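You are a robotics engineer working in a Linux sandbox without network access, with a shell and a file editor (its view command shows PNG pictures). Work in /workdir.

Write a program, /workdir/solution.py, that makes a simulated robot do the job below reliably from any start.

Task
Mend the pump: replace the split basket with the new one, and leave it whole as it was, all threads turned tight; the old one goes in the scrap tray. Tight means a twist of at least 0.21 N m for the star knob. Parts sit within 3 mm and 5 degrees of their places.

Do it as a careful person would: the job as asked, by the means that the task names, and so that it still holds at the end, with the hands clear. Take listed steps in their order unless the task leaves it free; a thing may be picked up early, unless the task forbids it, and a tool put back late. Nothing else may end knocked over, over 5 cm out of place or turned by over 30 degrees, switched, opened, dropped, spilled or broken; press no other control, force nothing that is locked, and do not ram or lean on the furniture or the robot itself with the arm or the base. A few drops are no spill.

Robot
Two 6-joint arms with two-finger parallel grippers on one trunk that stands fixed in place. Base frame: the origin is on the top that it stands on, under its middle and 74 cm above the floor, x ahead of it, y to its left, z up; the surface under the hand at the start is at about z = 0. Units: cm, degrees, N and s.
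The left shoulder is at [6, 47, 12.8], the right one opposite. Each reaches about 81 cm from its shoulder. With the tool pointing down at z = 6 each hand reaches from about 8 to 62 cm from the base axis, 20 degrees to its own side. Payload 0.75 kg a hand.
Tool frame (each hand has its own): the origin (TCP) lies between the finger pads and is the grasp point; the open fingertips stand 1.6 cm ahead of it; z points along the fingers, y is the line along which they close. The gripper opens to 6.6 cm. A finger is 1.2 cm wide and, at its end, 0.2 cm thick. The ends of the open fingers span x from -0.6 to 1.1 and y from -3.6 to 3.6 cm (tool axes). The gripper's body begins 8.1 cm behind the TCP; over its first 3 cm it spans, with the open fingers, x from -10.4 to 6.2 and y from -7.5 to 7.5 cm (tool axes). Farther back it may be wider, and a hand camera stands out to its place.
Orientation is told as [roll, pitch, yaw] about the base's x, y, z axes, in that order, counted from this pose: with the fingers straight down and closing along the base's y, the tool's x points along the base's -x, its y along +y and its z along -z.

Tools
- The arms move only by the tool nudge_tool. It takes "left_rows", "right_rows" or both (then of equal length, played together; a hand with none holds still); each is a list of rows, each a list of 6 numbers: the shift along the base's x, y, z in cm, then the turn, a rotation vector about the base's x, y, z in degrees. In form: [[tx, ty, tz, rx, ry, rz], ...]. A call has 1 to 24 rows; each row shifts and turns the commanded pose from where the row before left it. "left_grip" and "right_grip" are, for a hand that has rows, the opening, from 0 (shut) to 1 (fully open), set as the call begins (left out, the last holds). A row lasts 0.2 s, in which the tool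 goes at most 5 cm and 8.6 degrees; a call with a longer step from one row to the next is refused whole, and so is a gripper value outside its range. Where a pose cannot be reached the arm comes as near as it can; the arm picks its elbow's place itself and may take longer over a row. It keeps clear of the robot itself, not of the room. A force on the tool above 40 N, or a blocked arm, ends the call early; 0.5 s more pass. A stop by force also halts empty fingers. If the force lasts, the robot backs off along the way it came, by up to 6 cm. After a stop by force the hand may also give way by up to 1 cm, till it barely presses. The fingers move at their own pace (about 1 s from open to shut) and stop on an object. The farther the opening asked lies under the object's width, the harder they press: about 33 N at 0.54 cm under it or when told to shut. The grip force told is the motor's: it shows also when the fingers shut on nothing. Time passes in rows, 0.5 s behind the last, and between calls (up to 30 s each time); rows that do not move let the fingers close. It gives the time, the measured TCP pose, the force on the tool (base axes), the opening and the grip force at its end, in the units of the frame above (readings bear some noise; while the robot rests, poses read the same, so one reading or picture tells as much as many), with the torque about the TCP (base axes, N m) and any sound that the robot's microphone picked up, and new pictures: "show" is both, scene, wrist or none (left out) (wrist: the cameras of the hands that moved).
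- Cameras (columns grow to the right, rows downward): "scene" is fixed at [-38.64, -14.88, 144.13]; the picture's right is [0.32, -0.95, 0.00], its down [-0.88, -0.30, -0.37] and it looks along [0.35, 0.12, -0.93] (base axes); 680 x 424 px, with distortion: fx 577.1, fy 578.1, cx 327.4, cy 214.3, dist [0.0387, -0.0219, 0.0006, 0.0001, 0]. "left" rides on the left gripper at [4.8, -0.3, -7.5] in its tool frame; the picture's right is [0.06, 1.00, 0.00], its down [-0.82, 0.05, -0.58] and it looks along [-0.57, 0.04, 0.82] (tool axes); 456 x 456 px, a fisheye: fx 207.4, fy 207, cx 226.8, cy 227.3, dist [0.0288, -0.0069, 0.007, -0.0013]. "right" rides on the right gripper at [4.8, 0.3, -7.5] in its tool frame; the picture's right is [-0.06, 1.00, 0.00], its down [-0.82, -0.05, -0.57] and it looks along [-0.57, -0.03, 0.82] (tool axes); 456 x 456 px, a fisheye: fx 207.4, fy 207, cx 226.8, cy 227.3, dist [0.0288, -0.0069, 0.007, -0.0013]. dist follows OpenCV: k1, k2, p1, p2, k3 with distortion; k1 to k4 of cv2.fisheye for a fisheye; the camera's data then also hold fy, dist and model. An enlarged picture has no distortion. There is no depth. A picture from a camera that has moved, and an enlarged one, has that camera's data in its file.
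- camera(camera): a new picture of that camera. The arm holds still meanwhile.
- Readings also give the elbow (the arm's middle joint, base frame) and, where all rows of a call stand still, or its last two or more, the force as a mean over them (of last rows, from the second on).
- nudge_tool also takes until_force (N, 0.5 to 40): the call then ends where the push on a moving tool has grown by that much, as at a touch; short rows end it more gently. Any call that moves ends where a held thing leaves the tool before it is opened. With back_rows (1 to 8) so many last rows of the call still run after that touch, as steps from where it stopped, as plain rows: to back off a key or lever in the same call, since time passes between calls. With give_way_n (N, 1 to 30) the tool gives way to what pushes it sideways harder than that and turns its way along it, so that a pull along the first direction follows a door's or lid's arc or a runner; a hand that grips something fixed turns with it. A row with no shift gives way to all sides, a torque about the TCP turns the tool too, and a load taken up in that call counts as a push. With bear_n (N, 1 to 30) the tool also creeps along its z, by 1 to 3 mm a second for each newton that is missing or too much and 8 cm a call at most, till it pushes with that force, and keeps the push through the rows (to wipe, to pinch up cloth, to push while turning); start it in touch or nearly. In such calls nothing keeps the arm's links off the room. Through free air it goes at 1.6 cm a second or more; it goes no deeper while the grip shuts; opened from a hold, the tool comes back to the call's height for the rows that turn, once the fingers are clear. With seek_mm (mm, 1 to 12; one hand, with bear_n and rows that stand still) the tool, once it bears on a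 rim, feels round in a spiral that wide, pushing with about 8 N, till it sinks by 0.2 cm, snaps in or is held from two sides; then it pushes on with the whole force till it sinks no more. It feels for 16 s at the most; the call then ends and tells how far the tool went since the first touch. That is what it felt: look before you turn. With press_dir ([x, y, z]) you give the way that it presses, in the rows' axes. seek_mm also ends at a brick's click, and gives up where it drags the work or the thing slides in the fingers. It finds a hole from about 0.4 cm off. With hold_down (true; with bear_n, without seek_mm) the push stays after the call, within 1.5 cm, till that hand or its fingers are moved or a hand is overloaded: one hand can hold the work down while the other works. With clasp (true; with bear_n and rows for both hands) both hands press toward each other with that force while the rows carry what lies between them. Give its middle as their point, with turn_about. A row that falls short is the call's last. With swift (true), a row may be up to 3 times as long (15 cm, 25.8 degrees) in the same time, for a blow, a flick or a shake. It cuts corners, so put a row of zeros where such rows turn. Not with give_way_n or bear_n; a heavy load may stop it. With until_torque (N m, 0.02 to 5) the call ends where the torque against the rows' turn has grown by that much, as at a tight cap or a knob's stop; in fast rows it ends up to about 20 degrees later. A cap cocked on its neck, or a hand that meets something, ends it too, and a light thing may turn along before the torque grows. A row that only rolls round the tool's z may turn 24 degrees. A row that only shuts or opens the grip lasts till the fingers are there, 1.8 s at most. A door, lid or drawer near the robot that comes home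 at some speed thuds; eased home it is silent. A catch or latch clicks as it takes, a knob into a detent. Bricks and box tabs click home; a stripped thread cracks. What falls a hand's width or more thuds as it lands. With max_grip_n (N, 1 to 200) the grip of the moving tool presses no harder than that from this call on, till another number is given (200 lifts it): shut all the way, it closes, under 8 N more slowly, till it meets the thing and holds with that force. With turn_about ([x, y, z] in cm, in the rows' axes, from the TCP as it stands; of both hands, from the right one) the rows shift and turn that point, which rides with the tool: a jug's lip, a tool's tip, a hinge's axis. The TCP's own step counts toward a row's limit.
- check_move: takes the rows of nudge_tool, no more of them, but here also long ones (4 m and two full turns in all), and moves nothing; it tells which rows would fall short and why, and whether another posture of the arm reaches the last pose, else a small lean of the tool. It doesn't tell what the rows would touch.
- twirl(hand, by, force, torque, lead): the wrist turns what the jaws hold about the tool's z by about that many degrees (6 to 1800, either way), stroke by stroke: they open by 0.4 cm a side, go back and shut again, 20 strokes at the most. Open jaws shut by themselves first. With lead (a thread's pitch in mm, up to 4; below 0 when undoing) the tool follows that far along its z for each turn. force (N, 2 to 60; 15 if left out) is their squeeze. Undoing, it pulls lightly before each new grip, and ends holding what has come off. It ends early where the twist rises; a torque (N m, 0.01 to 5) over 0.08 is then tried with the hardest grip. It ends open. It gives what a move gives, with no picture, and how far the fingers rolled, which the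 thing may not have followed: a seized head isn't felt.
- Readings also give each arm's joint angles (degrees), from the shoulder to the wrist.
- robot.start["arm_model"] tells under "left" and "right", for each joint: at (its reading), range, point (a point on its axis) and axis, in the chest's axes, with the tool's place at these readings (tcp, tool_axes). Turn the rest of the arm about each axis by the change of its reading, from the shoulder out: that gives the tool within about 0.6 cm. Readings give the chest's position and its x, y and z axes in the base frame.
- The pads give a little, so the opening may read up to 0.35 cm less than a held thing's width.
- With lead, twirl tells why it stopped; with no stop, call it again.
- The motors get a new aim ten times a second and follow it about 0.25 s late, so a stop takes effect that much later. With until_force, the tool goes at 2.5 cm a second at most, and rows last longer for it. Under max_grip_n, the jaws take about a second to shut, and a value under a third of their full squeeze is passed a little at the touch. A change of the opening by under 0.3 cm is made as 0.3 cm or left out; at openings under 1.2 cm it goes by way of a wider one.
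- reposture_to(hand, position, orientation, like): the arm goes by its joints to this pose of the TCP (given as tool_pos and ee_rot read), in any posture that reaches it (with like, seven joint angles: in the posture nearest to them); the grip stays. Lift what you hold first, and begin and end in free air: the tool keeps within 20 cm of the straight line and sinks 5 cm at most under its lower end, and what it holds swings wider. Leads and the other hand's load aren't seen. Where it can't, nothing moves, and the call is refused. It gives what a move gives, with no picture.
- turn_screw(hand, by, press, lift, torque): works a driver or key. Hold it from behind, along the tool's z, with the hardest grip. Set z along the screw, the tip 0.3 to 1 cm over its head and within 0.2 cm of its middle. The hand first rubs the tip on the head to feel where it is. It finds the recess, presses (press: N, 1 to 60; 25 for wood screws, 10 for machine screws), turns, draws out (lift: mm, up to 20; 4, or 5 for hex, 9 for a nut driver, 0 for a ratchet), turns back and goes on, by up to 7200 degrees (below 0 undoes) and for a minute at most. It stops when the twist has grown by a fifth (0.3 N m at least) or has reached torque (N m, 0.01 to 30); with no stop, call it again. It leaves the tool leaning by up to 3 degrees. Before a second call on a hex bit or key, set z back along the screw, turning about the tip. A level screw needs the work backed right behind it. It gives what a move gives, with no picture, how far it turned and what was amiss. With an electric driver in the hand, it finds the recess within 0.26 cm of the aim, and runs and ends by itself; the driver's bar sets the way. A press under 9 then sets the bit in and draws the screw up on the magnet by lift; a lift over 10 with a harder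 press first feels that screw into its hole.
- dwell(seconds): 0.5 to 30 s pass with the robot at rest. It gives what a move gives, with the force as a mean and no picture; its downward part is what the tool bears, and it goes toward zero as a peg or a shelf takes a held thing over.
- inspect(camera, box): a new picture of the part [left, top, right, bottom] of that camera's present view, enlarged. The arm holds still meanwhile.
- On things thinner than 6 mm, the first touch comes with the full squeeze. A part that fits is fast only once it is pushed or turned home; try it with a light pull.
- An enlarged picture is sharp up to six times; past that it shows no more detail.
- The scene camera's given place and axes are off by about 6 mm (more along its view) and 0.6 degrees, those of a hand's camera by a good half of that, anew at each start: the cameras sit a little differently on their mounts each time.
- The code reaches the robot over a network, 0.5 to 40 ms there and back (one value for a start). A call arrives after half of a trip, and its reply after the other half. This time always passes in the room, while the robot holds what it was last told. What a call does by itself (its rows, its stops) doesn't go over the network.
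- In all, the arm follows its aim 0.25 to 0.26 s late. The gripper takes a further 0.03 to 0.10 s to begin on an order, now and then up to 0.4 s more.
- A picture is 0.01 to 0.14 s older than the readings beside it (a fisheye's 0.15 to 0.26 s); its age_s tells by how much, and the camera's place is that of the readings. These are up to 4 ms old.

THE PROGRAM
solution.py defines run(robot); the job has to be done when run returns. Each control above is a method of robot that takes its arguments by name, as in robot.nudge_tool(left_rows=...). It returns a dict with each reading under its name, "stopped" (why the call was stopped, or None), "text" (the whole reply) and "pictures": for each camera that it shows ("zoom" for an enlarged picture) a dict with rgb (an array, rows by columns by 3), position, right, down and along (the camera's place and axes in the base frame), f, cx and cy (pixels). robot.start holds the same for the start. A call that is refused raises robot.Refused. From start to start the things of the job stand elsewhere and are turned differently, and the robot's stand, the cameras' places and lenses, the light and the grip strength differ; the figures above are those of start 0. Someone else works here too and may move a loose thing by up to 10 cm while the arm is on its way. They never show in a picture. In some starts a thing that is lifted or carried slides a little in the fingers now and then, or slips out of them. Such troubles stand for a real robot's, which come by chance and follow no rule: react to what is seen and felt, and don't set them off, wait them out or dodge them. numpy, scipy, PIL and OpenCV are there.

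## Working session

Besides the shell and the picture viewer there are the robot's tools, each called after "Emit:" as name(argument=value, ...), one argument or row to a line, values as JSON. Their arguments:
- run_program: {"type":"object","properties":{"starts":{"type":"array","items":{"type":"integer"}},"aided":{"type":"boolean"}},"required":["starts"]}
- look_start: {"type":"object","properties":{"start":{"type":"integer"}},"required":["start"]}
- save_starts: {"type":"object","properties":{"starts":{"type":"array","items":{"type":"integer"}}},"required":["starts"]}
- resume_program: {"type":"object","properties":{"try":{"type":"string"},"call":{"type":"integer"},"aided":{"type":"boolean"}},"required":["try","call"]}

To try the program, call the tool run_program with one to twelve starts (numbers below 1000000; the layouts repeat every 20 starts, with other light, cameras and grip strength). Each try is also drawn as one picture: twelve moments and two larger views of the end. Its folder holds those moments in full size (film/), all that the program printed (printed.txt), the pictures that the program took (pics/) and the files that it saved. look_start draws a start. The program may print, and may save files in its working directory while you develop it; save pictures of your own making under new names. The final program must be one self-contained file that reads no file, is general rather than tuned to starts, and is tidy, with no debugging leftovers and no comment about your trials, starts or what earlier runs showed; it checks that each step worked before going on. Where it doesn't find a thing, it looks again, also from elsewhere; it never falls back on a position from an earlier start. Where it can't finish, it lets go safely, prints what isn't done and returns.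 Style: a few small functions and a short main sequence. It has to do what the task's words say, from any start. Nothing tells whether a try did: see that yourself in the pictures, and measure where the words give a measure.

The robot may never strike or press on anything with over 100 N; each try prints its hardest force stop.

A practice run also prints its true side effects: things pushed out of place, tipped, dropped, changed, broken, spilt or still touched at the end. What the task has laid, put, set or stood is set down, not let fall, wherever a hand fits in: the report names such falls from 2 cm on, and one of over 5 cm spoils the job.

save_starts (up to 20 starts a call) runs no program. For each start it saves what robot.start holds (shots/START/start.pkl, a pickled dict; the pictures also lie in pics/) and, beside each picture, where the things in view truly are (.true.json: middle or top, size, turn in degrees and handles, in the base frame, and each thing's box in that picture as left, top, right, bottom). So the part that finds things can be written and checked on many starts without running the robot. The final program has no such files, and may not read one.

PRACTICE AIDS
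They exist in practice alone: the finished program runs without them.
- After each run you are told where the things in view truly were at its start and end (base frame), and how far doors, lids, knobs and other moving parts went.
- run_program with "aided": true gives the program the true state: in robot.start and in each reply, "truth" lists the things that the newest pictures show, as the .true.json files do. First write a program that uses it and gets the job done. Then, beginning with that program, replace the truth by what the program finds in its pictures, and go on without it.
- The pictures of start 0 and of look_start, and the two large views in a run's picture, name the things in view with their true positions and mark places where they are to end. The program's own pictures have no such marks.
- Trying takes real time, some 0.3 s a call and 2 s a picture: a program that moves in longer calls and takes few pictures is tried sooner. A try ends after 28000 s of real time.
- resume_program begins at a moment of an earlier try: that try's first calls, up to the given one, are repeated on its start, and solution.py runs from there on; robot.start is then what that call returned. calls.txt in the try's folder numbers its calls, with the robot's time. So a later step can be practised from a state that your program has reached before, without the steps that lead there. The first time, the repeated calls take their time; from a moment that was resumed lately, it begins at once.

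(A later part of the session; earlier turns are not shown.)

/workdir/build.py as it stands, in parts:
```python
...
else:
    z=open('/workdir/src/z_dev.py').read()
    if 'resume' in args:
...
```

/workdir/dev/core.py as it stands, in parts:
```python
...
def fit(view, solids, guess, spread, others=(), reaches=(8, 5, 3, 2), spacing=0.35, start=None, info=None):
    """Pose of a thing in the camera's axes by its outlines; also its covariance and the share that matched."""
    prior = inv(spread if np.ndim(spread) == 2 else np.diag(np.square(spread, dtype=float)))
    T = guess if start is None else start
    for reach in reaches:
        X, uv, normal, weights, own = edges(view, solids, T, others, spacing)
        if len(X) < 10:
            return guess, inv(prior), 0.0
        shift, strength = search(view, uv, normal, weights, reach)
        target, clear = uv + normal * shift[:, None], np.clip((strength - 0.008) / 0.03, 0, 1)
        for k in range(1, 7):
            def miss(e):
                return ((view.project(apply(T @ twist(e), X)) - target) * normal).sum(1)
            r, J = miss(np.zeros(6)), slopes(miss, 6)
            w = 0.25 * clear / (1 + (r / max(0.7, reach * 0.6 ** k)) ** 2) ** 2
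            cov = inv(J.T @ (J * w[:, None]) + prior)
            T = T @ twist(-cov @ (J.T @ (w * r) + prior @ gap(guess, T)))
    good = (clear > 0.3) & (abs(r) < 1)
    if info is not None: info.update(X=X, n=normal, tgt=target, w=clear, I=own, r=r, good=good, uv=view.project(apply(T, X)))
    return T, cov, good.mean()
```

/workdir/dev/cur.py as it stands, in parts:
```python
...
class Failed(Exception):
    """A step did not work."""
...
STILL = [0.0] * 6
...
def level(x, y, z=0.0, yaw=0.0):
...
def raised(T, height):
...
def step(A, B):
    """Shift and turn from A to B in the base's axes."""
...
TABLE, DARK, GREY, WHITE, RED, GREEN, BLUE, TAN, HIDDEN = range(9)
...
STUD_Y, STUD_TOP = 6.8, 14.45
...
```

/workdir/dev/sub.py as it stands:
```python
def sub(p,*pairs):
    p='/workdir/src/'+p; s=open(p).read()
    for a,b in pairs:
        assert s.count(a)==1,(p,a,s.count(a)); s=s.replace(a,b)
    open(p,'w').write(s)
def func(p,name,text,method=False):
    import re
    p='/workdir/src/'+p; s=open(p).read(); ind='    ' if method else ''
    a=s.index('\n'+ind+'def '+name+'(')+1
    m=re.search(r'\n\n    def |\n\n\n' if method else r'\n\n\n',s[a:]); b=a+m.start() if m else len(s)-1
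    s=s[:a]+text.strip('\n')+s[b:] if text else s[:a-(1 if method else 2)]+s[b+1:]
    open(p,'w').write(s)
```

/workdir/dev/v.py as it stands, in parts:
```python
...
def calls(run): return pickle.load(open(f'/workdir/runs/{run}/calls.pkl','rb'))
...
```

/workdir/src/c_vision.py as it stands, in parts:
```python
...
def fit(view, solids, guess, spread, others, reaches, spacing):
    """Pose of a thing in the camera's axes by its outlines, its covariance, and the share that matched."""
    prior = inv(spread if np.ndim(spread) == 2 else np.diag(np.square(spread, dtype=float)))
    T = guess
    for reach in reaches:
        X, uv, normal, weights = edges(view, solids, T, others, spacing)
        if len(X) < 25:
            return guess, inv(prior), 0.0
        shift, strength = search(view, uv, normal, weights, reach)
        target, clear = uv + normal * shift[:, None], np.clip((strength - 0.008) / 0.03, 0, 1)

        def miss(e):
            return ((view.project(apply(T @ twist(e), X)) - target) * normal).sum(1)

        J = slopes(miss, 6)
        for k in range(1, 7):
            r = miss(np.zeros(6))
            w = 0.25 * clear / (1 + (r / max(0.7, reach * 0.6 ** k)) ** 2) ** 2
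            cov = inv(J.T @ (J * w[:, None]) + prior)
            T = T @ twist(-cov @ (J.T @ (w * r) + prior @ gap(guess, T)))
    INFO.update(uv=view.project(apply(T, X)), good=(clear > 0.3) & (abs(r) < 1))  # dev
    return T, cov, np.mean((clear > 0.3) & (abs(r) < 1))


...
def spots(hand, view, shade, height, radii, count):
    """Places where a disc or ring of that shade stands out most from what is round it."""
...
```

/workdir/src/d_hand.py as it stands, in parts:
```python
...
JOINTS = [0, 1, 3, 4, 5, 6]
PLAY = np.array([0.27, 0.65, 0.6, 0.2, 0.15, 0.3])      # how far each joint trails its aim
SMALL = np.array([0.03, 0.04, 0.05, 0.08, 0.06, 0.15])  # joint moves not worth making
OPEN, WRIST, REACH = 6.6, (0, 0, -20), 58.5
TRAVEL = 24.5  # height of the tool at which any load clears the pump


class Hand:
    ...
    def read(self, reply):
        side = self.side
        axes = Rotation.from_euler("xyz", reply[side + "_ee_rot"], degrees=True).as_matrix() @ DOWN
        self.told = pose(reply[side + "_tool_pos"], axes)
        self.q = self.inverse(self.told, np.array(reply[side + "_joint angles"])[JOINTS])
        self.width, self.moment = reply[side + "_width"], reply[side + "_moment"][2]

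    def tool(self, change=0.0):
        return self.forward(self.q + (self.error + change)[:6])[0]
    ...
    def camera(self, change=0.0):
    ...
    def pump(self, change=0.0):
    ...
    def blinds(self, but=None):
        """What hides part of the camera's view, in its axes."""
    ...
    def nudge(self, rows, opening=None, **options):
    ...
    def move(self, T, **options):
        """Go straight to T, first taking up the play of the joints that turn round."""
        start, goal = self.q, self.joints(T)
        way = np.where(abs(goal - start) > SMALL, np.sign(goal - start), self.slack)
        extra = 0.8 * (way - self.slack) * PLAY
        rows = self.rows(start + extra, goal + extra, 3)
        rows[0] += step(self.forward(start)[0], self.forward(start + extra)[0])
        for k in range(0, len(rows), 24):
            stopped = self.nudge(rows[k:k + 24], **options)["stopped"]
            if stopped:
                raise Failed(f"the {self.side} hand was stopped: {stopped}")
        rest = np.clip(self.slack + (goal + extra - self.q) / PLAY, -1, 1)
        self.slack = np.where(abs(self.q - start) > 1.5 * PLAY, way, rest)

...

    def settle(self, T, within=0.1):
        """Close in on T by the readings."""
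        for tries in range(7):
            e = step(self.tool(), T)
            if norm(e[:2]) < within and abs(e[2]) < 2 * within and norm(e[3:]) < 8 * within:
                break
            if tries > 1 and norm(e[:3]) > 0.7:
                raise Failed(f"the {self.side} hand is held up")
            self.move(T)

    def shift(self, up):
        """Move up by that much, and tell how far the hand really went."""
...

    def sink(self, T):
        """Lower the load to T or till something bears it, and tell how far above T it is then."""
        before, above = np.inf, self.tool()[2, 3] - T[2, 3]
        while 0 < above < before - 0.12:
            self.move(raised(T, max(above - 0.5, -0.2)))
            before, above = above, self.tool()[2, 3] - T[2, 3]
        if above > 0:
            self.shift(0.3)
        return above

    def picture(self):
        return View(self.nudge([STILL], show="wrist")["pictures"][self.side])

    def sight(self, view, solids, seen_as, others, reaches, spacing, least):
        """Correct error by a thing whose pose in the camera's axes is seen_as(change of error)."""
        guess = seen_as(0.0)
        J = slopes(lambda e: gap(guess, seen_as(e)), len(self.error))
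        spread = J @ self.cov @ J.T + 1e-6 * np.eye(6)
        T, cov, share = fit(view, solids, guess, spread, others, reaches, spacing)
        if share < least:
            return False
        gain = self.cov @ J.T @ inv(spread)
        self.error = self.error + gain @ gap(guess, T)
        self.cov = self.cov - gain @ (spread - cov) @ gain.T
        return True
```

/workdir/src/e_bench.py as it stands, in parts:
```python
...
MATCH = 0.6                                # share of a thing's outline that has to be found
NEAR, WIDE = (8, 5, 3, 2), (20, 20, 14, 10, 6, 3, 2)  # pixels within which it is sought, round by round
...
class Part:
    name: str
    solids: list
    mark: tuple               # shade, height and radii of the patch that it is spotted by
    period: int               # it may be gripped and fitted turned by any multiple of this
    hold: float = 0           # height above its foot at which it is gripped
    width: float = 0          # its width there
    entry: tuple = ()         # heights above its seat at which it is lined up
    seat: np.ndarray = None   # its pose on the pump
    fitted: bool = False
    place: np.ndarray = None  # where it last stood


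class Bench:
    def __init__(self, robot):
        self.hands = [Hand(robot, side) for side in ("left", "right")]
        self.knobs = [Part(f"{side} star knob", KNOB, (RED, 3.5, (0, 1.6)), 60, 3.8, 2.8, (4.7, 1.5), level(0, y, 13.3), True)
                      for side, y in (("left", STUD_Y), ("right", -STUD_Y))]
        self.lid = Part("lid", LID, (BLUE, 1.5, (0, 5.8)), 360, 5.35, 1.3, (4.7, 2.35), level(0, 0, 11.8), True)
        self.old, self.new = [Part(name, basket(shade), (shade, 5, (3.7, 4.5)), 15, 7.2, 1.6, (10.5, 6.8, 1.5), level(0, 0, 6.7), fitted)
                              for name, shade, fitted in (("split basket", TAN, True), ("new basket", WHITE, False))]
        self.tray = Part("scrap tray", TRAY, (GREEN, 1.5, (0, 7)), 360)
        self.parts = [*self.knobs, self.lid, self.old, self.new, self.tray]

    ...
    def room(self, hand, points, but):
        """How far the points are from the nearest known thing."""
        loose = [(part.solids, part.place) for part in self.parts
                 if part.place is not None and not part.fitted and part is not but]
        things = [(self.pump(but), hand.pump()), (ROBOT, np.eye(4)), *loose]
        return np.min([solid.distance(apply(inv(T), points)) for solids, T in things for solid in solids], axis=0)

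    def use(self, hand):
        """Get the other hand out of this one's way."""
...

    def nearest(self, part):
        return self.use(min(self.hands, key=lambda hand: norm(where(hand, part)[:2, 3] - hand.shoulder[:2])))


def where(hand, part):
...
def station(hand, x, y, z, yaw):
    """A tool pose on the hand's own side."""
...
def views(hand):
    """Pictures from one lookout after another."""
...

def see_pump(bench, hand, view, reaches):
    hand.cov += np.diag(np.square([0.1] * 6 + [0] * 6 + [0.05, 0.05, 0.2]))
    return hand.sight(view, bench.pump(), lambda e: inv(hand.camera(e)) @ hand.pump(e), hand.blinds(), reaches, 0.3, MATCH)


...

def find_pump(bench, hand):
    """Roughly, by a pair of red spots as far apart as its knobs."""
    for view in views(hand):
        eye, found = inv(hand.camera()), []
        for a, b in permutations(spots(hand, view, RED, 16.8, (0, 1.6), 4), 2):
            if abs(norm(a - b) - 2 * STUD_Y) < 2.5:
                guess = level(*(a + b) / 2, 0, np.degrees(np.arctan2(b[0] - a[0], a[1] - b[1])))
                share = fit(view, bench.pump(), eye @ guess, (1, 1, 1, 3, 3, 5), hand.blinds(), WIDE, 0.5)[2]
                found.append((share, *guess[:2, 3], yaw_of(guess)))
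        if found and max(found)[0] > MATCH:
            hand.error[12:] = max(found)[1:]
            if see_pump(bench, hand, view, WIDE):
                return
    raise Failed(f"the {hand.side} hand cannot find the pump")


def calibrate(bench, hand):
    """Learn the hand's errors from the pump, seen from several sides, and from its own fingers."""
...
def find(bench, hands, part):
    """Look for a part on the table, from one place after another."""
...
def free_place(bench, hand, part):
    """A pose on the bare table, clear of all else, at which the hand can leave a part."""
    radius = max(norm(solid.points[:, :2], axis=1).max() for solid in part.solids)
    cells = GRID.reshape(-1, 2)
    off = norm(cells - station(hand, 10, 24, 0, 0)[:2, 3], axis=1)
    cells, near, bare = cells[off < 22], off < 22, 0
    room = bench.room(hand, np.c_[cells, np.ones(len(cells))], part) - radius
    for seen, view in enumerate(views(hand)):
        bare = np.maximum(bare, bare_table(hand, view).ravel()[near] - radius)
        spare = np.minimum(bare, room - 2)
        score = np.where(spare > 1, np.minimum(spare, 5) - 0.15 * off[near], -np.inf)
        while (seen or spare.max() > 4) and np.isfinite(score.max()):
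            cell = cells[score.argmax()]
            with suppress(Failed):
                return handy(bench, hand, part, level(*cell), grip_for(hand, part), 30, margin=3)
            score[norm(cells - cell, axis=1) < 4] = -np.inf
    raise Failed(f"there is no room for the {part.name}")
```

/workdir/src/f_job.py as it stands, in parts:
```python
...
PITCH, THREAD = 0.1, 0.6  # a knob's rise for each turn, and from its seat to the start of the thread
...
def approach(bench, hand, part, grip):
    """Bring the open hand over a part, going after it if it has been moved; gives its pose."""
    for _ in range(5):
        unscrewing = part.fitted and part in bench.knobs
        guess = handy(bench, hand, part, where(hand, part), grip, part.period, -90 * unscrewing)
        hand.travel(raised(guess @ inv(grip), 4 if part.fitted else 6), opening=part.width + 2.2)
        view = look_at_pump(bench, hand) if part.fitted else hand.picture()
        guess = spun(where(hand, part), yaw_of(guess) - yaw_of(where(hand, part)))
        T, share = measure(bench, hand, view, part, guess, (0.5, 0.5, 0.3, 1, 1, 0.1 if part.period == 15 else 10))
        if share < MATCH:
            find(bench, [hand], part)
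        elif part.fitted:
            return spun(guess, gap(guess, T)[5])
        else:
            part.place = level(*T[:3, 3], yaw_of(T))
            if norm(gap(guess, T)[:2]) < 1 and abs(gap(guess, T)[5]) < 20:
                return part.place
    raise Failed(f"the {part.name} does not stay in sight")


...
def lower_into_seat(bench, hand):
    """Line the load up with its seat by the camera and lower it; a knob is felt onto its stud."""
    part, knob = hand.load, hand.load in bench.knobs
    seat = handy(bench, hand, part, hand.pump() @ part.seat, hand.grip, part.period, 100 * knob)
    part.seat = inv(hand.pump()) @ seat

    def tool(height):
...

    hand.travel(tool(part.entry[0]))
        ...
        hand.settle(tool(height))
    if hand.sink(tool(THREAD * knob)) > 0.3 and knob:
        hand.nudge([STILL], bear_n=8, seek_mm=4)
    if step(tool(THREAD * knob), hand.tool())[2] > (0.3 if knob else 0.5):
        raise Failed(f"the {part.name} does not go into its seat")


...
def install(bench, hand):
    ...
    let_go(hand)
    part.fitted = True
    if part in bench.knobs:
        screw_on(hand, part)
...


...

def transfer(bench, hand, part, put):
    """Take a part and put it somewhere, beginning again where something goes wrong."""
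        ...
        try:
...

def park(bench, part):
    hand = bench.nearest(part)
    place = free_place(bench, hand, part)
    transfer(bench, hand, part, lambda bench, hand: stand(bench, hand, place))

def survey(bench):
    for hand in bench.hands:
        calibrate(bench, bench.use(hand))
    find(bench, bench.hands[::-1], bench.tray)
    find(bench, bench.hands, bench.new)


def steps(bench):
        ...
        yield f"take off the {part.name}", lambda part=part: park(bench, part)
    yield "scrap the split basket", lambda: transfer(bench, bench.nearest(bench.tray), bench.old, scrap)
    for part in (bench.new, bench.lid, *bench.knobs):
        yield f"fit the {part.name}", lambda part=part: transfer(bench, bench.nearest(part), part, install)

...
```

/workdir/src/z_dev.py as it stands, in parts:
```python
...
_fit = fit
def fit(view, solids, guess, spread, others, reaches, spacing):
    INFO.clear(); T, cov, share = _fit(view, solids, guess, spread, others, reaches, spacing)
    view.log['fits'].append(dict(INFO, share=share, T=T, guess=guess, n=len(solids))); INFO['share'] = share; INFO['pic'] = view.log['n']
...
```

```bash
cd /workdir; python3 - <<'E'
import pickle,numpy as np
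for s in (0,3,4,5,6,7,8,10,11):
    C=pickle.load(open(f'runs/023_start{s}/calls.pkl','rb')); o=[]
    for side in ('left','right'):
        F=[r[side+'_contact_force'][2] for n,kw,r in C if n=='nudge_tool' and side+'_rows' in kw and np.sum(kw[side+'_rows'],0)[2]<-2]
        o+=[side,np.percentile(F,[5,50,95,100]).round(1)]
    print(s,*o)
E
python3 - <<'E'
exec(open('/workdir/dev/sub.py').read())
sub('d_hand.py',
 ("PLAY = np.array([0.27, 0.65, 0.6, 0.2, 0.15, 0.3])      # how far each joint trails its aim","PLAY = np.array([0.25, 0.55, 0.35, 0.07, 0.05, 0.27])   # how far each joint trails its aim"),
 ("extra = 0.8 * (way","extra = 0.9 * (way"),
 ("""        self.width, self.moment = reply[side + "_width"], reply[side + "_moment"][2]
""","""        self.width, self.moment = reply[side + "_width"], reply[side + "_moment"][2]
        self.push = reply[side + "_contact_force"][2]
"""),
 ("TRAVEL = 24.5  # height of the tool at which any load clears the pump\n","TRAVEL = 24.5  # height of the tool at which any load clears the pump\nTOUCH = 10     # upward force that is more than the joints' friction\n"),
 ("def sight(self, view, solids, seen_as, others, reaches, spacing, least):","def sight(self, view, solids, seen_as, others, reaches, spacing, least, start=None):"),
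 ("fit(view, solids, guess, spread, others, reaches, spacing)","fit(view, solids, guess, spread, others, reaches, spacing, start)"))
func('d_hand.py','settle','''
    def settle(self, T, within=0.1):
        """Close in on T by the readings."""
        for tries in range(9):
            e = step(self.tool(), T)
            if norm(e[:2]) < within and abs(e[2]) < 0.1 + 1.5 * within and norm(e[3:]) < 8 * within:
                break
            if tries > 1 and e[2] < -0.5 and self.push > TOUCH or tries > 3 and norm(e[:3]) > 1:
                raise Failed(f"the {self.side} hand is held up")
            self.move(T)
''',method=True)
func('d_hand.py','sink','''
    def sink(self, T):
        """Lower the load to T or till something bears it, and tell how far above T it is then."""
        above = [np.inf, np.inf, np.inf, self.tool()[2, 3] - T[2, 3]]
        while 0 < above[-1] < above[-4] - 0.15 and self.push < TOUCH:
            self.move(raised(T, max(above[-1] - 0.4, -0.2)))
            above.append(self.tool()[2, 3] - T[2, 3])
        if above[-1] > 0:
            self.shift(0.2)
        return above[-1]
''',method=True)
sub('c_vision.py',("def fit(view, solids, guess, spread, others, reaches, spacing):","def fit(view, solids, guess, spread, others, reaches, spacing, start=None):"),("    T = guess\n","    T = guess if start is None else start\n"))
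sub('z_dev.py',("def fit(view, solids, guess, spread, others, reaches, spacing):","def fit(view, solids, guess, spread, others, reaches, spacing, start=None):"),("_fit(view, solids, guess, spread, others, reaches, spacing)","_fit(view, solids, guess, spread, others, reaches, spacing, start)"))
func('e_bench.py','see_pump','''
def see_pump(bench, hand, view, reaches, start=None):
    hand.cov += np.diag(np.square([0.1] * 6 + [0] * 6 + [0.05, 0.05, 0.2]))
    return hand.sight(view, bench.pump(), lambda e: inv(hand.camera(e)) @ hand.pump(e), hand.blinds(), reaches, 0.3, MATCH, start)
''')
func('e_bench.py','find_pump','''
def find_pump(bench, hand):
    """Roughly, by a pair of red spots as far apart as its knobs."""
    for view in views(hand):
        eye, found = inv(hand.camera()), []
        for a, b in permutations(spots(hand, view, RED, 16.8, (0, 1.6), 4), 2):
            if abs(norm(a - b) - 2 * STUD_Y) < 6:
                place = (*(a + b) / 2, np.degrees(np.arctan2(b[0] - a[0], a[1] - b[1])))
                T, _, share = fit(view, bench.pump(), eye @ level(*place[:2], 0, place[2]), (2, 2, 2, 5, 5, 5), hand.blinds(), WIDE, 0.5)
                found.append((share, place, T))
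        share, place, T = max(found, key=lambda f: f[0], default=(0, None, None))
        if share > MATCH + 0.1:
            hand.error[12:] = place
            if see_pump(bench, hand, view, NEAR, T):
                return
    raise Failed(f"the {hand.side} hand cannot find the pump")
''')
sub('e_bench.py',
 ("    place: np.ndarray = None  # where it last stood","    place: np.ndarray = None  # where it last stood on the table, or the room kept for it there"),
 ("""        loose = [(part.solids, part.place) for part in self.parts
                 if part.place is not None and not part.fitted and part is not but]
""","""        loose = [(part.solids, part.place) for part in self.parts if part.place is not None and part is not but]
"""),
 ("""    def nearest(self, part):
        return self.use(min(self.hands, key=lambda hand: norm(where(hand, part)[:2, 3] - hand.shoulder[:2])))
""","""    def nearest(self, part):
        \"\"\"The hands, the one nearer to the part first.\"\"\"
        return sorted(self.hands, key=lambda hand: norm(where(hand, part)[:2, 3] - hand.shoulder[:2]))
"""),
 ("station(hand, 10, 24, 0, 0)[:2, 3], axis=1)\n    cells, near, bare = cells[off < 22], off < 22, 0","station(hand, 16, 21, 0, 0)[:2, 3], axis=1)\n    cells, near, bare = cells[off < 24], off < 24, 0"),
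 ("np.minimum(spare, 5) - 0.15","np.minimum(spare, 7) - 0.15"))
sub('f_job.py',
 ("        if share < MATCH:\n            find(bench, [hand], part)","        if share < (0.4 if part.fitted else MATCH):\n            find(bench, [hand], part)"),
 ("""    if hand.sink(tool(THREAD * knob)) > 0.3 and knob:
        hand.nudge([STILL], bear_n=8, seek_mm=4)
    if step(tool(THREAD * knob), hand.tool())[2] > (0.3 if knob else 0.5):
        raise""","""    above = hand.sink(tool(THREAD * knob))
    if knob and above > 0.3:
        hand.nudge([STILL], bear_n=8, seek_mm=4)
        above = step(tool(THREAD), hand.tool())[2]
    if above > (0.3 if knob else 0.45) or norm(step(tool(0), hand.tool())[:2]) > 0.6:
        raise"""),
 ("    part.fitted = True\n","    part.fitted, part.place = True, None\n"),
 ("def transfer(bench, hand, part, put):","def transfer(bench, hand, part, put):"),
 ("    for _ in range(5):\n        try:\n            if not hand.load:","    bench.use(hand)\n    for _ in range(6):\n        try:\n            if not hand.load:"),
 ("bench.nearest(bench.tray),","bench.nearest(bench.tray)[0],"),("transfer(bench, bench.nearest(part),","transfer(bench, bench.nearest(part)[0],"),
 ("    find(bench, bench.hands, bench.new)\n","    find(bench, bench.hands, bench.new)\n    keep_room(bench, bench.lid)\n"),
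 ("3.8, 2.8, (4.7, 1.5)" if 0 else "def park(bench, part):\n    hand = bench.nearest(part)\n    place = free_place(bench, hand, part)\n","""def keep_room(bench, part):
    \"\"\"Pick a part's place on the table, and tell which hand is to take it there.\"\"\"
    for hand in bench.nearest(part):
        with suppress(Failed):
            part.place = free_place(bench, bench.use(hand), part)
            return hand
    raise Failed(f"there is no room for the {part.name}")


def park(bench, part):
    hand, place = keep_room(bench, part), part.place
"""))
sub('e_bench.py',("(4.7, 1.5)","(4.7, 1.6)"))
E
python3 build.py
```

```text
0 left [-4.7  3.   3.8  5.4] right [-4.9  2.7  4.1  5. ]
3 left [-4.   2.3  3.6  4.5] right [-6.9  2.8  4.4  4.7]
4 left [-4.3  2.3  4.   4.8] right [-7.1  3.2  5.2  5.4]
5 left [-7.2 -2.3  3.2  3.2] right [-4.6  2.9  4.2  4.9]
6 left [-4.6  2.7  3.5  3.7] right [-5.   2.6  4.   4.4]
7 left [-7.8  3.1  5.5  6.5] right [-5.2  2.6  4.2  4.9]
8 left [-6.   2.7  4.   4.2] right [-5.1  2.6  3.9  5. ]
10 left [-4.6  2.7  4.1  4.2] right [-7.5  2.9  4.4  4.5]
11 left [-5.3  3.   4.   4.4] right [-4.6  2.3  4.2  4.3]
1084 lines
```

Emit:
run_program(
  starts=[2,5,7,8,9,12,13,14,15,16,17,18],
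  aided=true,
)

```text
start 2: the program ran to its end; ended at 728 s after 572 calls; force stops 0; side effects: none; picture: runs/025_start2/film.png
truly, at the start (base frame, cm): new basket middle [17.7, 25.3, 4.0], turned -154.0 degrees; strainer lid middle [16.0, 4.0, 14.4], turned -90.0 degrees; star knob middle [16.0, 10.8, 15.1], turned -90.0 degrees; star knob middle [16.0, -2.8, 15.1], turned -90.0 degrees; poolpump scrap top [21.4, -23.8, 0.4], turned -71.0 degrees; pool pump middle [26.4, 4.0, 7.3], turned -90.0 degrees; pool pump leaflet middle [46.3, 37.1, 13.3], turned -97.0 degrees; scrap tray middle [21.4, -23.8, 1.4], turned -71.0 degrees
truly, at the end (base frame, cm): strainer lid middle [16.1, 4.0, 14.4], turned -90.0 degrees; star knob middle [16.0, 10.8, 15.1], turned 57.0 degrees; star knob middle [3.3, -26.1, 1.8], turned -1.0 degrees; split basket middle [21.1, -23.8, 4.4], turned -106.0 degrees; poolpump scrap top [21.4, -23.8, 0.4], turned -71.0 degrees; pool pump leaflet middle [46.3, 37.1, 13.3], turned -97.0 degrees; scrap tray middle [21.4, -23.8, 1.4], turned -71.0 degrees; pool pump middle [26.4, 4.0, 7.3], turned -90.0 degrees
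Trouble: the right star knob cannot be made out in the fingers.
Trouble: the right star knob cannot be made out in the fingers.
Trouble: the right star knob cannot be made out in the fingers.
Trouble: the right star knob cannot be made out in the fingers.
Trouble: the right star knob cannot be made out in the fingers.
Trouble: the right star knob cannot be made out in the fingers.
Stopped: the right star knob could not be moved. Not done: fit the right star knob.
t 728 cpu 22 calls 572 pics 65

start 5: the program ran to its end; ended at 829 s after 672 calls; force stops 0; side effects: none; picture: runs/025_start5/film.png
truly, at the start (base frame, cm): new basket middle [9.5, 12.2, 4.0], turned -49.0 degrees; strainer lid middle [26.0, -6.0, 14.4], turned -90.0 degrees; star knob middle [26.0, 0.8, 15.1], turned -90.0 degrees; star knob middle [26.0, -12.8, 15.1], turned -90.0 degrees; poolpump scrap top [30.5, -37.9, 0.4], turned -74.0 degrees; scrap tray middle [30.5, -37.9, 1.4], turned -74.0 degrees; garden sliding door middle [51.7, 71.3, 39.4], slid to 125.0 (shut 0.0, open 125.0); pool pump middle [36.4, -6.0, 7.3], turned -90.0 degrees; pool pump leaflet middle [56.9, 27.7, 13.3], turned -92.0 degrees
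truly, at the end (base frame, cm): strainer lid middle [25.9, -5.9, 14.4], turned -90.0 degrees; star knob middle [26.0, 0.8, 15.1], turned 137.0 degrees; star knob middle [26.0, -12.8, 15.1], turned 75.0 degrees; split basket middle [31.3, -38.1, 4.4], turned -136.0 degrees; poolpump scrap top [30.5, -37.9, 0.4], turned -74.0 degrees; scrap tray middle [30.5, -37.9, 1.4], turned -74.0 degrees; pool pump leaflet middle [56.9, 27.7, 13.3], turned -92.0 degrees; pool pump middle [36.4, -6.0, 7.3], turned -90.0 degrees; garden sliding door middle [51.7, 71.3, 39.4], slid to 125.0 (shut 0.0, open 125.0)
truly, parts that move: garden sliding door slides from 0 (shut) to 1250 (open) mm: 1250 at the start, 1250 to 1250 on the way, 1250 at the end
Trouble: the lid slipped out of the fingers.
The pump is mended.
t 829 cpu 21 calls 672 pics 57

start 7: the program ran to its end; ended at 717 s after 587 calls; force stops 0; side effects: none; picture: runs/025_start7/film.png
truly, at the start (base frame, cm): new basket middle [12.7, 26.2, 4.0], turned 132.0 degrees; strainer lid middle [16.0, 4.0, 14.4], turned -90.0 degrees; star knob middle [16.0, 10.8, 15.1], turned -90.0 degrees; star knob middle [16.0, -2.8, 15.1], turned -90.0 degrees; poolpump scrap top [28.9, -28.5, 0.4], turned -100.0 degrees; pool pump middle [26.4, 4.0, 7.3], turned -90.0 degrees; pool pump leaflet middle [39.7, 36.2, 13.3], turned -78.0 degrees; scrap tray middle [28.9, -28.5, 1.4], turned -100.0 degrees
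truly, at the end (base frame, cm): strainer lid middle [16.0, 4.0, 14.4], turned -90.0 degrees; star knob middle [16.0, 10.8, 15.1], turned -123.0 degrees; star knob middle [12.2, -20.0, 1.8], turned 1.0 degrees; split basket middle [29.2, -28.1, 4.4], turned -134.0 degrees; poolpump scrap top [28.9, -28.5, 0.4], turned -100.0 degrees; pool pump leaflet middle [39.7, 36.2, 13.3], turned -78.0 degrees; scrap tray middle [28.9, -28.5, 1.4], turned -100.0 degrees; pool pump middle [26.4, 4.0, 7.3], turned -90.0 degrees
Trouble: the right star knob cannot be made out in the fingers.
Trouble: the right star knob cannot be made out in the fingers.
Trouble: the right star knob cannot be made out in the fingers.
Trouble: the right star knob cannot be made out in the fingers.
Trouble: the right star knob cannot be made out in the fingers.
Trouble: the right star knob cannot be made out in the fingers.
Stopped: the right star knob could not be moved. Not done: fit the right star knob.
t 717 cpu 27 calls 587 pics 66

start 8: the program ran to its end; ended at 838 s after 648 calls; force stops 0; side effects: none; picture: runs/025_start8/film.png
truly, at the start (base frame, cm): new basket middle [27.8, 17.1, 4.0], turned 2.0 degrees; strainer lid middle [21.0, -6.0, 14.4], turned -90.0 degrees; star knob middle [21.0, 0.8, 15.1], turned -90.0 degrees; star knob middle [21.0, -12.8, 15.1], turned -90.0 degrees; poolpump scrap top [33.6, -27.5, 0.4], turned -112.0 degrees; garden sliding door middle [46.7, 71.3, 39.4], slid to 125.0 (shut 0.0, open 125.0); pool pump middle [31.4, -6.0, 7.3], turned -90.0 degrees; scrap tray middle [33.6, -27.5, 1.4], turned -112.0 degrees; pool pump leaflet middle [52.7, 26.4, 13.3], turned -87.0 degrees
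truly, at the end (base frame, cm): strainer lid middle [21.0, -6.0, 14.4], turned -89.0 degrees; star knob middle [21.0, 0.8, 15.1], turned -105.0 degrees; star knob middle [21.0, -12.8, 15.1], turned 61.0 degrees; split basket middle [34.0, -27.4, 4.4], turned -136.0 degrees; poolpump scrap top [33.6, -27.5, 0.4], turned -112.0 degrees; scrap tray middle [33.6, -27.5, 1.4], turned -112.0 degrees; pool pump leaflet middle [52.7, 26.4, 13.3], turned -87.0 degrees; garden sliding door middle [46.7, 71.3, 39.4], slid to 125.0 (shut 0.0, open 125.0); pool pump middle [31.4, -6.0, 7.3], turned -90.0 degrees
truly, parts that move: garden sliding door slides from 0 (shut) to 1250 (open) mm: 1250 at the start, 1250 to 1250 on the way, 1250 at the end
Trouble: the new basket does not go into its seat.
The pump is mended.
t 838 cpu 22 calls 648 pics 59

start 9: the program ran to its end; ended at 843 s after 686 calls; force stops 0; side effects: none; picture: runs/025_start9/film.png
truly, at the start (base frame, cm): new basket middle [27.0, 36.4, 4.0], turned -112.0 degrees; strainer lid middle [26.0, 9.0, 14.4], turned -90.0 degrees; star knob middle [26.0, 15.8, 15.1], turned -90.0 degrees; star knob middle [26.0, 2.2, 15.1], turned -90.0 degrees; poolpump scrap top [15.9, -12.1, 0.4], turned -104.0 degrees; pool pump middle [36.4, 9.0, 7.3], turned -90.0 degrees; pool pump leaflet middle [54.9, 41.7, 13.3], turned -88.0 degrees
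truly, at the end (base frame, cm): strainer lid middle [26.0, 8.9, 14.4], turned -90.0 degrees; star knob middle [26.0, 15.8, 15.1], turned 61.0 degrees; star knob middle [26.0, 2.2, 15.1], turned -158.0 degrees; split basket middle [16.0, -12.1, 4.4], turned -91.0 degrees; poolpump scrap top [15.9, -12.1, 0.4], turned -104.0 degrees; pool pump leaflet middle [54.9, 41.7, 13.3], turned -88.0 degrees; scrap tray middle [15.9, -12.1, 1.4], turned -104.0 degrees; pool pump middle [36.4, 9.0, 7.3], turned -90.0 degrees
Trouble: the right star knob does not stand where it was put.
The pump is mended.
t 843 cpu 24 calls 686 pics 61

start 12: the program ran to its end; ended at 813 s after 646 calls; force stops 0; side effects: none; picture: runs/025_start12/film.png
truly, at the start (base frame, cm): new basket middle [22.1, 31.5, 4.0], turned 135.0 degrees; strainer lid middle [26.0, 9.0, 14.4], turned -90.0 degrees; star knob middle [26.0, 15.8, 15.1], turned -90.0 degrees; star knob middle [26.0, 2.2, 15.1], turned -90.0 degrees; poolpump scrap top [16.1, -13.3, 0.4], turned -104.0 degrees; pool pump middle [36.4, 9.0, 7.3], turned -90.0 degrees; pool pump leaflet middle [53.9, 42.7, 13.3], turned -97.0 degrees
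truly, at the end (base frame, cm): strainer lid middle [26.1, 9.0, 14.4], turned -90.0 degrees; star knob middle [26.0, 15.8, 15.1], turned 74.0 degrees; star knob middle [26.0, 2.2, 15.1], turned 76.0 degrees; split basket middle [16.2, -13.2, 4.4], turned -90.0 degrees; poolpump scrap top [16.1, -13.3, 0.4], turned -104.0 degrees; pool pump leaflet middle [53.9, 42.7, 13.3], turned -97.0 degrees; scrap tray middle [16.1, -13.3, 1.4], turned -104.0 degrees; pool pump middle [36.4, 9.0, 7.3], turned -90.0 degrees
The pump is mended.
t 813 cpu 22 calls 646 pics 57

start 13: the program ran to its end; ended at 825 s after 638 calls; force stops 0; side effects: none; picture: runs/025_start13/film.png
truly, at the start (base frame, cm): new basket middle [12.7, 21.6, 4.0], turned -178.0 degrees; strainer lid middle [16.0, 4.0, 14.4], turned -90.0 degrees; star knob middle [16.0, 10.8, 15.1], turned -90.0 degrees; star knob middle [16.0, -2.8, 15.1], turned -90.0 degrees; poolpump scrap top [21.8, -27.5, 0.4], turned -77.0 degrees; pool pump middle [26.4, 4.0, 7.3], turned -90.0 degrees; pool pump leaflet middle [43.6, 40.1, 13.3], turned -97.0 degrees; scrap tray middle [21.8, -27.5, 1.4], turned -77.0 degrees
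truly, at the end (base frame, cm): strainer lid middle [16.0, 3.9, 14.4], turned -90.0 degrees; star knob middle [16.0, 10.8, 15.1], turned 74.0 degrees; star knob middle [16.0, -2.8, 15.1], turned -102.0 degrees; split basket middle [21.7, -27.1, 4.4], turned -105.0 degrees; poolpump scrap top [21.8, -27.5, 0.4], turned -77.0 degrees; pool pump leaflet middle [43.6, 40.1, 13.3], turned -97.0 degrees; scrap tray middle [21.8, -27.5, 1.4], turned -77.0 degrees; pool pump middle [26.4, 4.0, 7.3], turned -90.0 degrees
Trouble: the right star knob cannot be made out in the fingers.
The pump is mended.
t 825 cpu 21 calls 638 pics 58

start 14: the program ran to its end; ended at 795 s after 646 calls; force stops 0; side effects: none; picture: runs/025_start14/film.png
truly, at the start (base frame, cm): new basket middle [16.7, 25.0, 4.0], turned -103.0 degrees; strainer lid middle [21.0, 4.0, 14.4], turned -90.0 degrees; star knob middle [21.0, 10.8, 15.1], turned -90.0 degrees; star knob middle [21.0, -2.8, 15.1], turned -90.0 degrees; poolpump scrap top [21.7, -19.5, 0.4], turned -116.0 degrees; pool pump middle [31.4, 4.0, 7.3], turned -90.0 degrees; pool pump leaflet middle [43.8, 36.5, 13.3], turned -108.0 degrees; scrap tray middle [21.7, -19.5, 1.4], turned -116.0 degrees
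truly, at the end (base frame, cm): strainer lid middle [21.0, 4.1, 14.4], turned -90.0 degrees; star knob middle [21.0, 10.8, 15.1], turned 118.0 degrees; star knob middle [21.0, -2.8, 15.1], turned 72.0 degrees; split basket middle [21.5, -19.3, 4.4], turned -103.0 degrees; poolpump scrap top [21.7, -19.5, 0.4], turned -116.0 degrees; pool pump leaflet middle [43.8, 36.5, 13.3], turned -108.0 degrees; scrap tray middle [21.7, -19.5, 1.4], turned -116.0 degrees; pool pump middle [31.4, 4.0, 7.3], turned -90.0 degrees
Trouble: the lid slipped out of the fingers.
The pump is mended.
t 795 cpu 21 calls 646 pics 57

start 15: the program ran to its end; ended at 908 s after 762 calls; force stops 0; side effects: none; picture: runs/025_start15/film.png
truly, at the start (base frame, cm): new basket middle [9.0, 20.2, 4.0], turned 83.0 degrees; strainer lid middle [16.0, 4.0, 14.4], turned -90.0 degrees; star knob middle [16.0, 10.8, 15.1], turned -90.0 degrees; star knob middle [16.0, -2.8, 15.1], turned -90.0 degrees; poolpump scrap top [9.4, -20.4, 0.4], turned -86.0 degrees; pool pump middle [26.4, 4.0, 7.3], turned -90.0 degrees; pool pump leaflet middle [41.8, 38.9, 13.3], turned -73.0 degrees; scrap tray middle [9.4, -20.4, 1.4], turned -86.0 degrees
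truly, at the end (base frame, cm): strainer lid middle [16.0, 4.0, 14.4], turned -91.0 degrees; star knob middle [16.0, 10.8, 15.1], turned 73.0 degrees; star knob middle [20.1, -20.2, 1.8], turned 174.0 degrees; split basket middle [9.2, -20.5, 4.4], turned -74.0 degrees; poolpump scrap top [9.4, -20.4, 0.4], turned -86.0 degrees; pool pump leaflet middle [41.8, 38.9, 13.3], turned -73.0 degrees; scrap tray middle [9.4, -20.4, 1.4], turned -86.0 degrees; pool pump middle [26.4, 4.0, 7.3], turned -90.0 degrees
Trouble: the fingers did not close on the right star knob.
Trouble: the right star knob does not stay in sight.
Trouble: the right star knob does not stay in sight.
Trouble: the right star knob does not stay in sight.
Trouble: the right star knob does not stay in sight.
Trouble: the right star knob does not stay in sight.
Stopped: the right star knob could not be moved. Not done: fit the right star knob.
t 908 cpu 46 calls 762 pics 105

start 16: the program ran to its end; ended at 1083 s after 853 calls; force stops 0; side effects: none; picture: runs/025_start16/film.png
truly, at the start (base frame, cm): new basket middle [19.7, 23.8, 4.0], turned -6.0 degrees; strainer lid middle [21.0, -1.0, 14.4], turned -90.0 degrees; star knob middle [21.0, 5.8, 15.1], turned -90.0 degrees; star knob middle [21.0, -7.8, 15.1], turned -90.0 degrees; poolpump scrap top [15.9, -29.0, 0.4], turned -115.0 degrees; pool pump middle [31.4, -1.0, 7.3], turned -90.0 degrees; scrap tray middle [15.9, -29.0, 1.4], turned -115.0 degrees; pool pump leaflet middle [39.0, 36.4, 13.3], turned -94.0 degrees
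truly, at the end (base frame, cm): strainer lid middle [21.1, -1.0, 14.4], turned -90.0 degrees; star knob middle [21.0, 5.8, 15.1], turned 121.0 degrees; star knob middle [21.0, -7.8, 15.1], turned -126.0 degrees; split basket middle [16.1, -28.8, 4.4], turned -106.0 degrees; poolpump scrap top [15.9, -29.0, 0.4], turned -115.0 degrees; pool pump leaflet middle [39.0, 36.4, 13.3], turned -94.0 degrees; scrap tray middle [15.9, -29.0, 1.4], turned -115.0 degrees
Trouble: the right star knob cannot be made out in the fingers.
Trouble: the pump is not where it was.
Trouble: the pump is not where it was.
The pump is mended.
t 1083 cpu 28 calls 853 pics 66

start 17: the program ran to its end; ended at 776 s after 603 calls; force stops 0; side effects: none; picture: runs/025_start17/film.png
truly, at the start (base frame, cm): new basket middle [22.2, 30.1, 4.0], turned 107.0 degrees; strainer lid middle [16.0, 4.0, 14.4], turned -90.0 degrees; star knob middle [16.0, 10.8, 15.1], turned -90.0 degrees; star knob middle [16.0, -2.8, 15.1], turned -90.0 degrees; poolpump scrap top [20.1, -21.7, 0.4], turned -75.0 degrees; pool pump middle [26.4, 4.0, 7.3], turned -90.0 degrees; pool pump leaflet middle [43.9, 38.0, 13.3], turned -89.0 degrees; scrap tray middle [20.1, -21.7, 1.4], turned -75.0 degrees
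truly, at the end (base frame, cm): strainer lid middle [16.0, 4.1, 14.4], turned -90.0 degrees; star knob middle [16.0, 10.8, 15.1], turned 56.0 degrees; star knob middle [16.0, -2.8, 15.1], turned 72.0 degrees; split basket middle [20.3, -21.8, 4.4], turned -105.0 degrees; poolpump scrap top [20.1, -21.7, 0.4], turned -75.0 degrees; pool pump leaflet middle [43.9, 38.0, 13.3], turned -89.0 degrees; scrap tray middle [20.1, -21.7, 1.4], turned -75.0 degrees; pool pump middle [26.4, 4.0, 7.3], turned -90.0 degrees
The pump is mended.
t 776 cpu 22 calls 603 pics 59

start 18: the program ran to its end; ended at 791 s after 635 calls; force stops 0; side effects: none; picture: runs/025_start18/film.png
truly, at the start (base frame, cm): new basket middle [25.2, 18.1, 4.0], turned -110.0 degrees; strainer lid middle [21.0, -1.0, 14.4], turned -90.0 degrees; star knob middle [21.0, 5.8, 15.1], turned -90.0 degrees; star knob middle [21.0, -7.8, 15.1], turned -90.0 degrees; poolpump scrap top [15.7, -21.8, 0.4], turned -58.0 degrees; pool pump middle [31.4, -1.0, 7.3], turned -90.0 degrees; scrap tray middle [15.7, -21.8, 1.4], turned -58.0 degrees; pool pump leaflet middle [51.4, 31.0, 13.3], turned -89.0 degrees
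truly, at the end (base frame, cm): strainer lid middle [21.1, -1.0, 14.4], turned -90.0 degrees; star knob middle [21.0, 5.8, 15.1], turned 55.0 degrees; star knob middle [21.0, -7.8, 15.1], turned 60.0 degrees; split basket middle [15.8, -21.8, 4.4], turned -91.0 degrees; poolpump scrap top [15.7, -21.8, 0.4], turned -58.0 degrees; pool pump leaflet middle [51.4, 31.0, 13.3], turned -89.0 degrees; scrap tray middle [15.7, -21.8, 1.4], turned -58.0 degrees; garden sliding door middle [46.7, 76.3, 39.4], slid to 125.0 (shut 0.0, open 125.0)
truly, parts that move: garden sliding door slides from 0 (shut) to 1250 (open) mm: 1250 at the start, 1250 to 1250 on the way, 1250 at the end
The pump is mended.
t 791 cpu 20 calls 635 pics 56
```

```bash
cd /workdir; python3 dev/moved.py 025; for s in 5 14; do grep -n -B7 -A12 "slipped" runs/025_start$s/log.txt | cut -d' ' -f2- | cut -c1-170 | head -24; echo; done; for s in 2 7 13 16; do grep -B7 -m1 "made out" runs/025_start$s/log.txt | cut -c1-170; done
```

```text
025_start12 646
   278 t352 star knob L [-6.1 31.5 23.2] -> [34.3 28.1  1.8] tilt 0 yaw 1.0
   279 t353 star knob L [-6.2 31.7  6.7] -> [34.3 28.1  1.8] tilt 0 yaw 1.0
   280 t354 star knob L [-6.2 31.7  6.6] -> [34.3 28.1  1.8] tilt 0 yaw 1.0
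   281 t355 star knob L [-6.2 31.3  3. ] -> [34.3 28.1  1.8] tilt 0 yaw 1.0
   282 t355 star knob L [-6.3 31.3  2.5] -> [34.3 28.1  1.8] tilt 0 yaw 1.0
   283 t356 star knob L [-6.3 31.4  2.2] -> [34.3 28.1  1.8] tilt 0 yaw 1.0
025_start14 646
   389 t452 strainer lid [-2.7 21.3  2.6] -> [-2.7 21.2  4.8] tilt 0 yaw 149.0
   390 t453 strainer lid [-2.7 21.2  4.8] -> [-2.4 21.6  2.6] tilt 0 yaw 147.0
025_start15 762
   545 t662 star knob R [ 27.7 -20.5   1.8] -> [ 20.5 -20.2   2.2] tilt 162 yaw 172.0
025_start16 853
   264 t337 star knob R [21.1 -7.7 16.3] -> [21.2 -7.6 19.4] tilt 1 yaw 81.0
025_start17 603
   506 t634 star knob R [  3.9 -26.5   1.8] -> [  3.8 -26.5   4.8] tilt 1 yaw 0.0
025_start2 572
   374 t460 strainer lid [-4.2 22.3  2.6] -> [-9.2 25.7  2.6] tilt 0 yaw 152.0
025_start5 672
   304 t373 strainer lid [25.9 -6.2 17. ] -> [25.9 -6.  14.4] tilt 0 yaw -90.0
025_start9 686
   290 t370 star knob L [37.4 27.  22.4] -> [17.6 28.   1.8] tilt 0 yaw -89.0
   291 t371 star knob L [36.9 27.1  6.4] -> [17.6 28.   1.8] tilt 0 yaw -89.0
   292 t372 star knob L [36.9 27.1  6.4] -> [17.6 28.   1.8] tilt 0 yaw -89.0
   293 t373 star knob L [37.2 26.9  2.6] -> [17.6 28.   1.8] tilt 0 yaw -89.0
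   294 t374 star knob L [37.2 26.9  2.1] -> [17.6 28.   1.8] tilt 0 yaw -89.0
   295 t374 star knob L [37.2 26.9  1.8] -> [17.6 28.   1.8] tilt 0 yaw -89.0
297 366.5       measure right lid -> (26.19 -6.41 11.79 y0 t0.1) 0.98 pic26 d [-0.02 -0.03 -0.01 -0.08 -0.1   0.16]
298 367.4     settle ->  e [ 0.03 -0.06  0.01  0.01  0.04  0.02]
301 369.6     settle ->  e [-0.    0.07 -0.02  0.22 -0.26  0.1 ]
302 370.7     close_on ->  w 1.33 (-0.00 0.06 17.12 y0 t0.3)
302 370.7        TRUE strainer lid [25.9, -6.0, 14.4] foot 11.8 yaw -90.0 tilt 0
303 371.4     shift -> 2.60 
304 372.8     !! stopped stopped in row 2 (right hand): the held thing left the tool; the commanded pose is now the measured one
304 372.8     FAILED take the lid slipped out of the fingers
306 374.8   take right lid
306 374.8     approach right lid (-0.00 0.00 5.35 y0 t0.0)
307 374.8       handy -> (26.22 -6.38 11.80 y0 t0.0) 
309 376.4       measure right lid -> (26.20 -6.29 11.79 y0 t0.1) 0.96 pic27 d [-0.01  0.09 -0.01 -0.04 -0.05 -0.08]
311 378.0     settle ->  e [-0.01  0.07 -0.12  0.22 -0.17  0.01]
315 380.9     settle ->  e [ 0.03  0.08 -0.06  0.12 -0.07 -0.13]
316 382.0     close_on ->  w 1.33 (-0.00 0.14 17.01 y-0 t0.0)
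316 382.0        TRUE strainer lid [25.9, -5.9, 14.4] foot 11.8 yaw -90.0 tilt 0
317 382.9     shift -> 3.10 
319 384.6     measure right lid -> (26.24 -6.22 18.94 y0 t0.6) 0.94 pic28 d [ 0.    0.01  0.07 -0.06  0.26 -0.03]
319 384.6     see_load -> True off [-0.02  0.01 -0.07  0.06  0.26  0.03]
319 384.6        TRUE strainer lid [25.9, -5.9, 21.6] foot 19.0 yaw -90.0 tilt 0

378 439.4       handy -> (-1.58 21.12 0.11 y-120 t0.0) 
382 446.1       measure left lid -> (-1.61 21.12 0.15 y-120 t0.1) 0.91 pic41 d [ 0.02 -0.02  0.03  0.07  0.04 -0.08]
384 447.8     settle ->  e [ 0.   -0.03 -0.06  0.01 -0.03 -0.09]
387 449.9     settle ->  e [-0.02 -0.03  0.14  0.08  0.03  0.23]
388 451.0     close_on ->  w 1.33 (-24.04 16.87 5.69 y-121 t0.1)
389 451.7     shift -> 2.85 
390 452.9     !! stopped stopped in row 1 (left hand): the held thing left the tool; the commanded pose is now the measured one
390 452.9     FAILED take the lid slipped out of the fingers
392 455.9   take left lid
392 455.9     approach left lid (-0.00 0.00 5.35 y0 t0.0)
393 455.9       handy -> (-1.61 21.12 0.15 y-120 t0.0) 
395 458.3       measure left lid -> (-1.26 21.32 0.13 y-122 t0.1) 0.93 pic42 d [-0.34  0.2  -0.02  0.14 -0.   -1.83]
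395 458.3        TRUE strainer lid [-2.4, 21.6, 2.6] foot 0.0 yaw 147.0 tilt 0
396 459.3     settle ->  e [-0.05 -0.07  0.19  0.24 -0.1   0.38]
399 461.4     settle ->  e [ 0.02 -0.02  0.05 -0.45 -0.03 -0.  ]
400 462.5     close_on ->  w 1.33 (-23.62 17.11 5.54 y-122 t0.4)
400 462.5        TRUE strainer lid [-2.3, 21.5, 2.6] foot 0.0 yaw 148.0 tilt 0
401 463.2     shift -> 2.80 
403 465.8     measure left lid -> (-1.19 20.84 19.66 y-121 t0.4) 0.92 pic43 d [-0.05  0.01 -0.07  0.15  0.7   0.04]
403 465.8     see_load -> True off [-0.02 -0.    0.07 -0.15  0.7  -0.04]

 528 680.4   install right
 528 680.4     lower_into_seat right
 529 680.4       handy -> (16.44 -2.15 13.30 y-179 t0.0) 
 532 685.4       see_pump -> True q0.82 pic56 tool (0.04 -6.63 21.68 y-180 t0.6)
 532 685.4       measure right right star knob -> (16.46 -2.02 17.74 y-179 t1.0) 0.55 pic56 d [ 0.04 -0.01 -0.05  0.01 -0.65 -0.08]
 532 685.4       see_load -> False off [ 0.05  0.    0.08 -0.05  0.3  -0.02]
 532 685.4          TRUE star knob [16.1, -2.6, 19.7] foot 17.9 yaw 90.0 tilt 0
 532 685.4       FAILED lower_into_seat the right star knob cannot be made out in the fingers
 536 664.3   install right
 536 664.3     lower_into_seat right
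 537 664.3       handy -> (17.00 -3.22 13.30 y180 t0.0) 
 540 669.5       see_pump -> True q0.89 pic56 tool (0.14 -6.80 21.52 y180 t0.6)
 540 669.5       measure right right star knob -> (17.31 -3.19 17.69 y179 t0.3) 0.47 pic56 d [-0.01 -0.04 -0.07 -0.06  0.1   0.02]
 540 669.5       see_load -> False off [ 0.17  0.01 -0.05  0.08 -0.58 -0.07]
 540 669.5          TRUE star knob [16.4, -2.8, 19.6] foot 17.8 yaw 90.0 tilt 1
 540 669.5       FAILED lower_into_seat the right star knob cannot be made out in the fingers
 535 667.6       see_load -> True off [-0.08 -0.01 -0.13  0.03 -0.07 -0.02]
 535 667.6          TRUE star knob [16.1, -2.7, 19.8] foot 17.9 yaw -90.0 tilt 1
 537 669.5       settle ->  e [ 0.03  0.07  0.17  0.76 -0.05 -0.01]
 538 670.2       see_pump -> True q0.86 pic54 tool (0.12 -6.72 18.75 y180 t0.8)
 538 670.2       measure right right star knob -> (14.63 -2.05 15.06 y-179 t1.2) 0.58 pic54 d [-0.03 -0.   -0.02  0.04  0.9  -0.04]
 538 670.2       see_load -> False off [-0.08 -0.01 -0.13  0.03 -0.07 -0.02]
 538 670.2          TRUE star knob [16.1, -2.7, 17.0] foot 15.1 yaw -90.0 tilt 2
 538 670.2       FAILED lower_into_seat the right star knob cannot be made out in the fingers
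 536 673.7       see_load -> True off [-0.04 -0.01 -0.18  0.11 -0.79  0.1 ]
 536 673.7          TRUE star knob [21.2, -7.7, 19.9] foot 18.1 yaw 90.0 tilt 0
 537 675.0       settle ->  e [-0.   -0.08  0.1  -0.08  0.27  0.08]
 538 675.8       see_pump -> True q0.63 pic55 tool (0.04 -6.91 18.60 y-180 t0.5)
 538 675.8       measure right right star knob -> (20.55 -7.41 14.96 y-179 t0.5) 0.60 pic55 d [ 0.02  0.   -0.03  0.05 -0.25  0.  ]
 538 675.8       see_load -> False off [-0.04 -0.01 -0.18  0.11 -0.79  0.1 ]
 538 675.8          TRUE star knob [21.1, -7.9, 16.8] foot 15.0 yaw 90.0 tilt 1
 538 675.8       FAILED lower_into_seat the right star knob cannot be made out in the fingers
```

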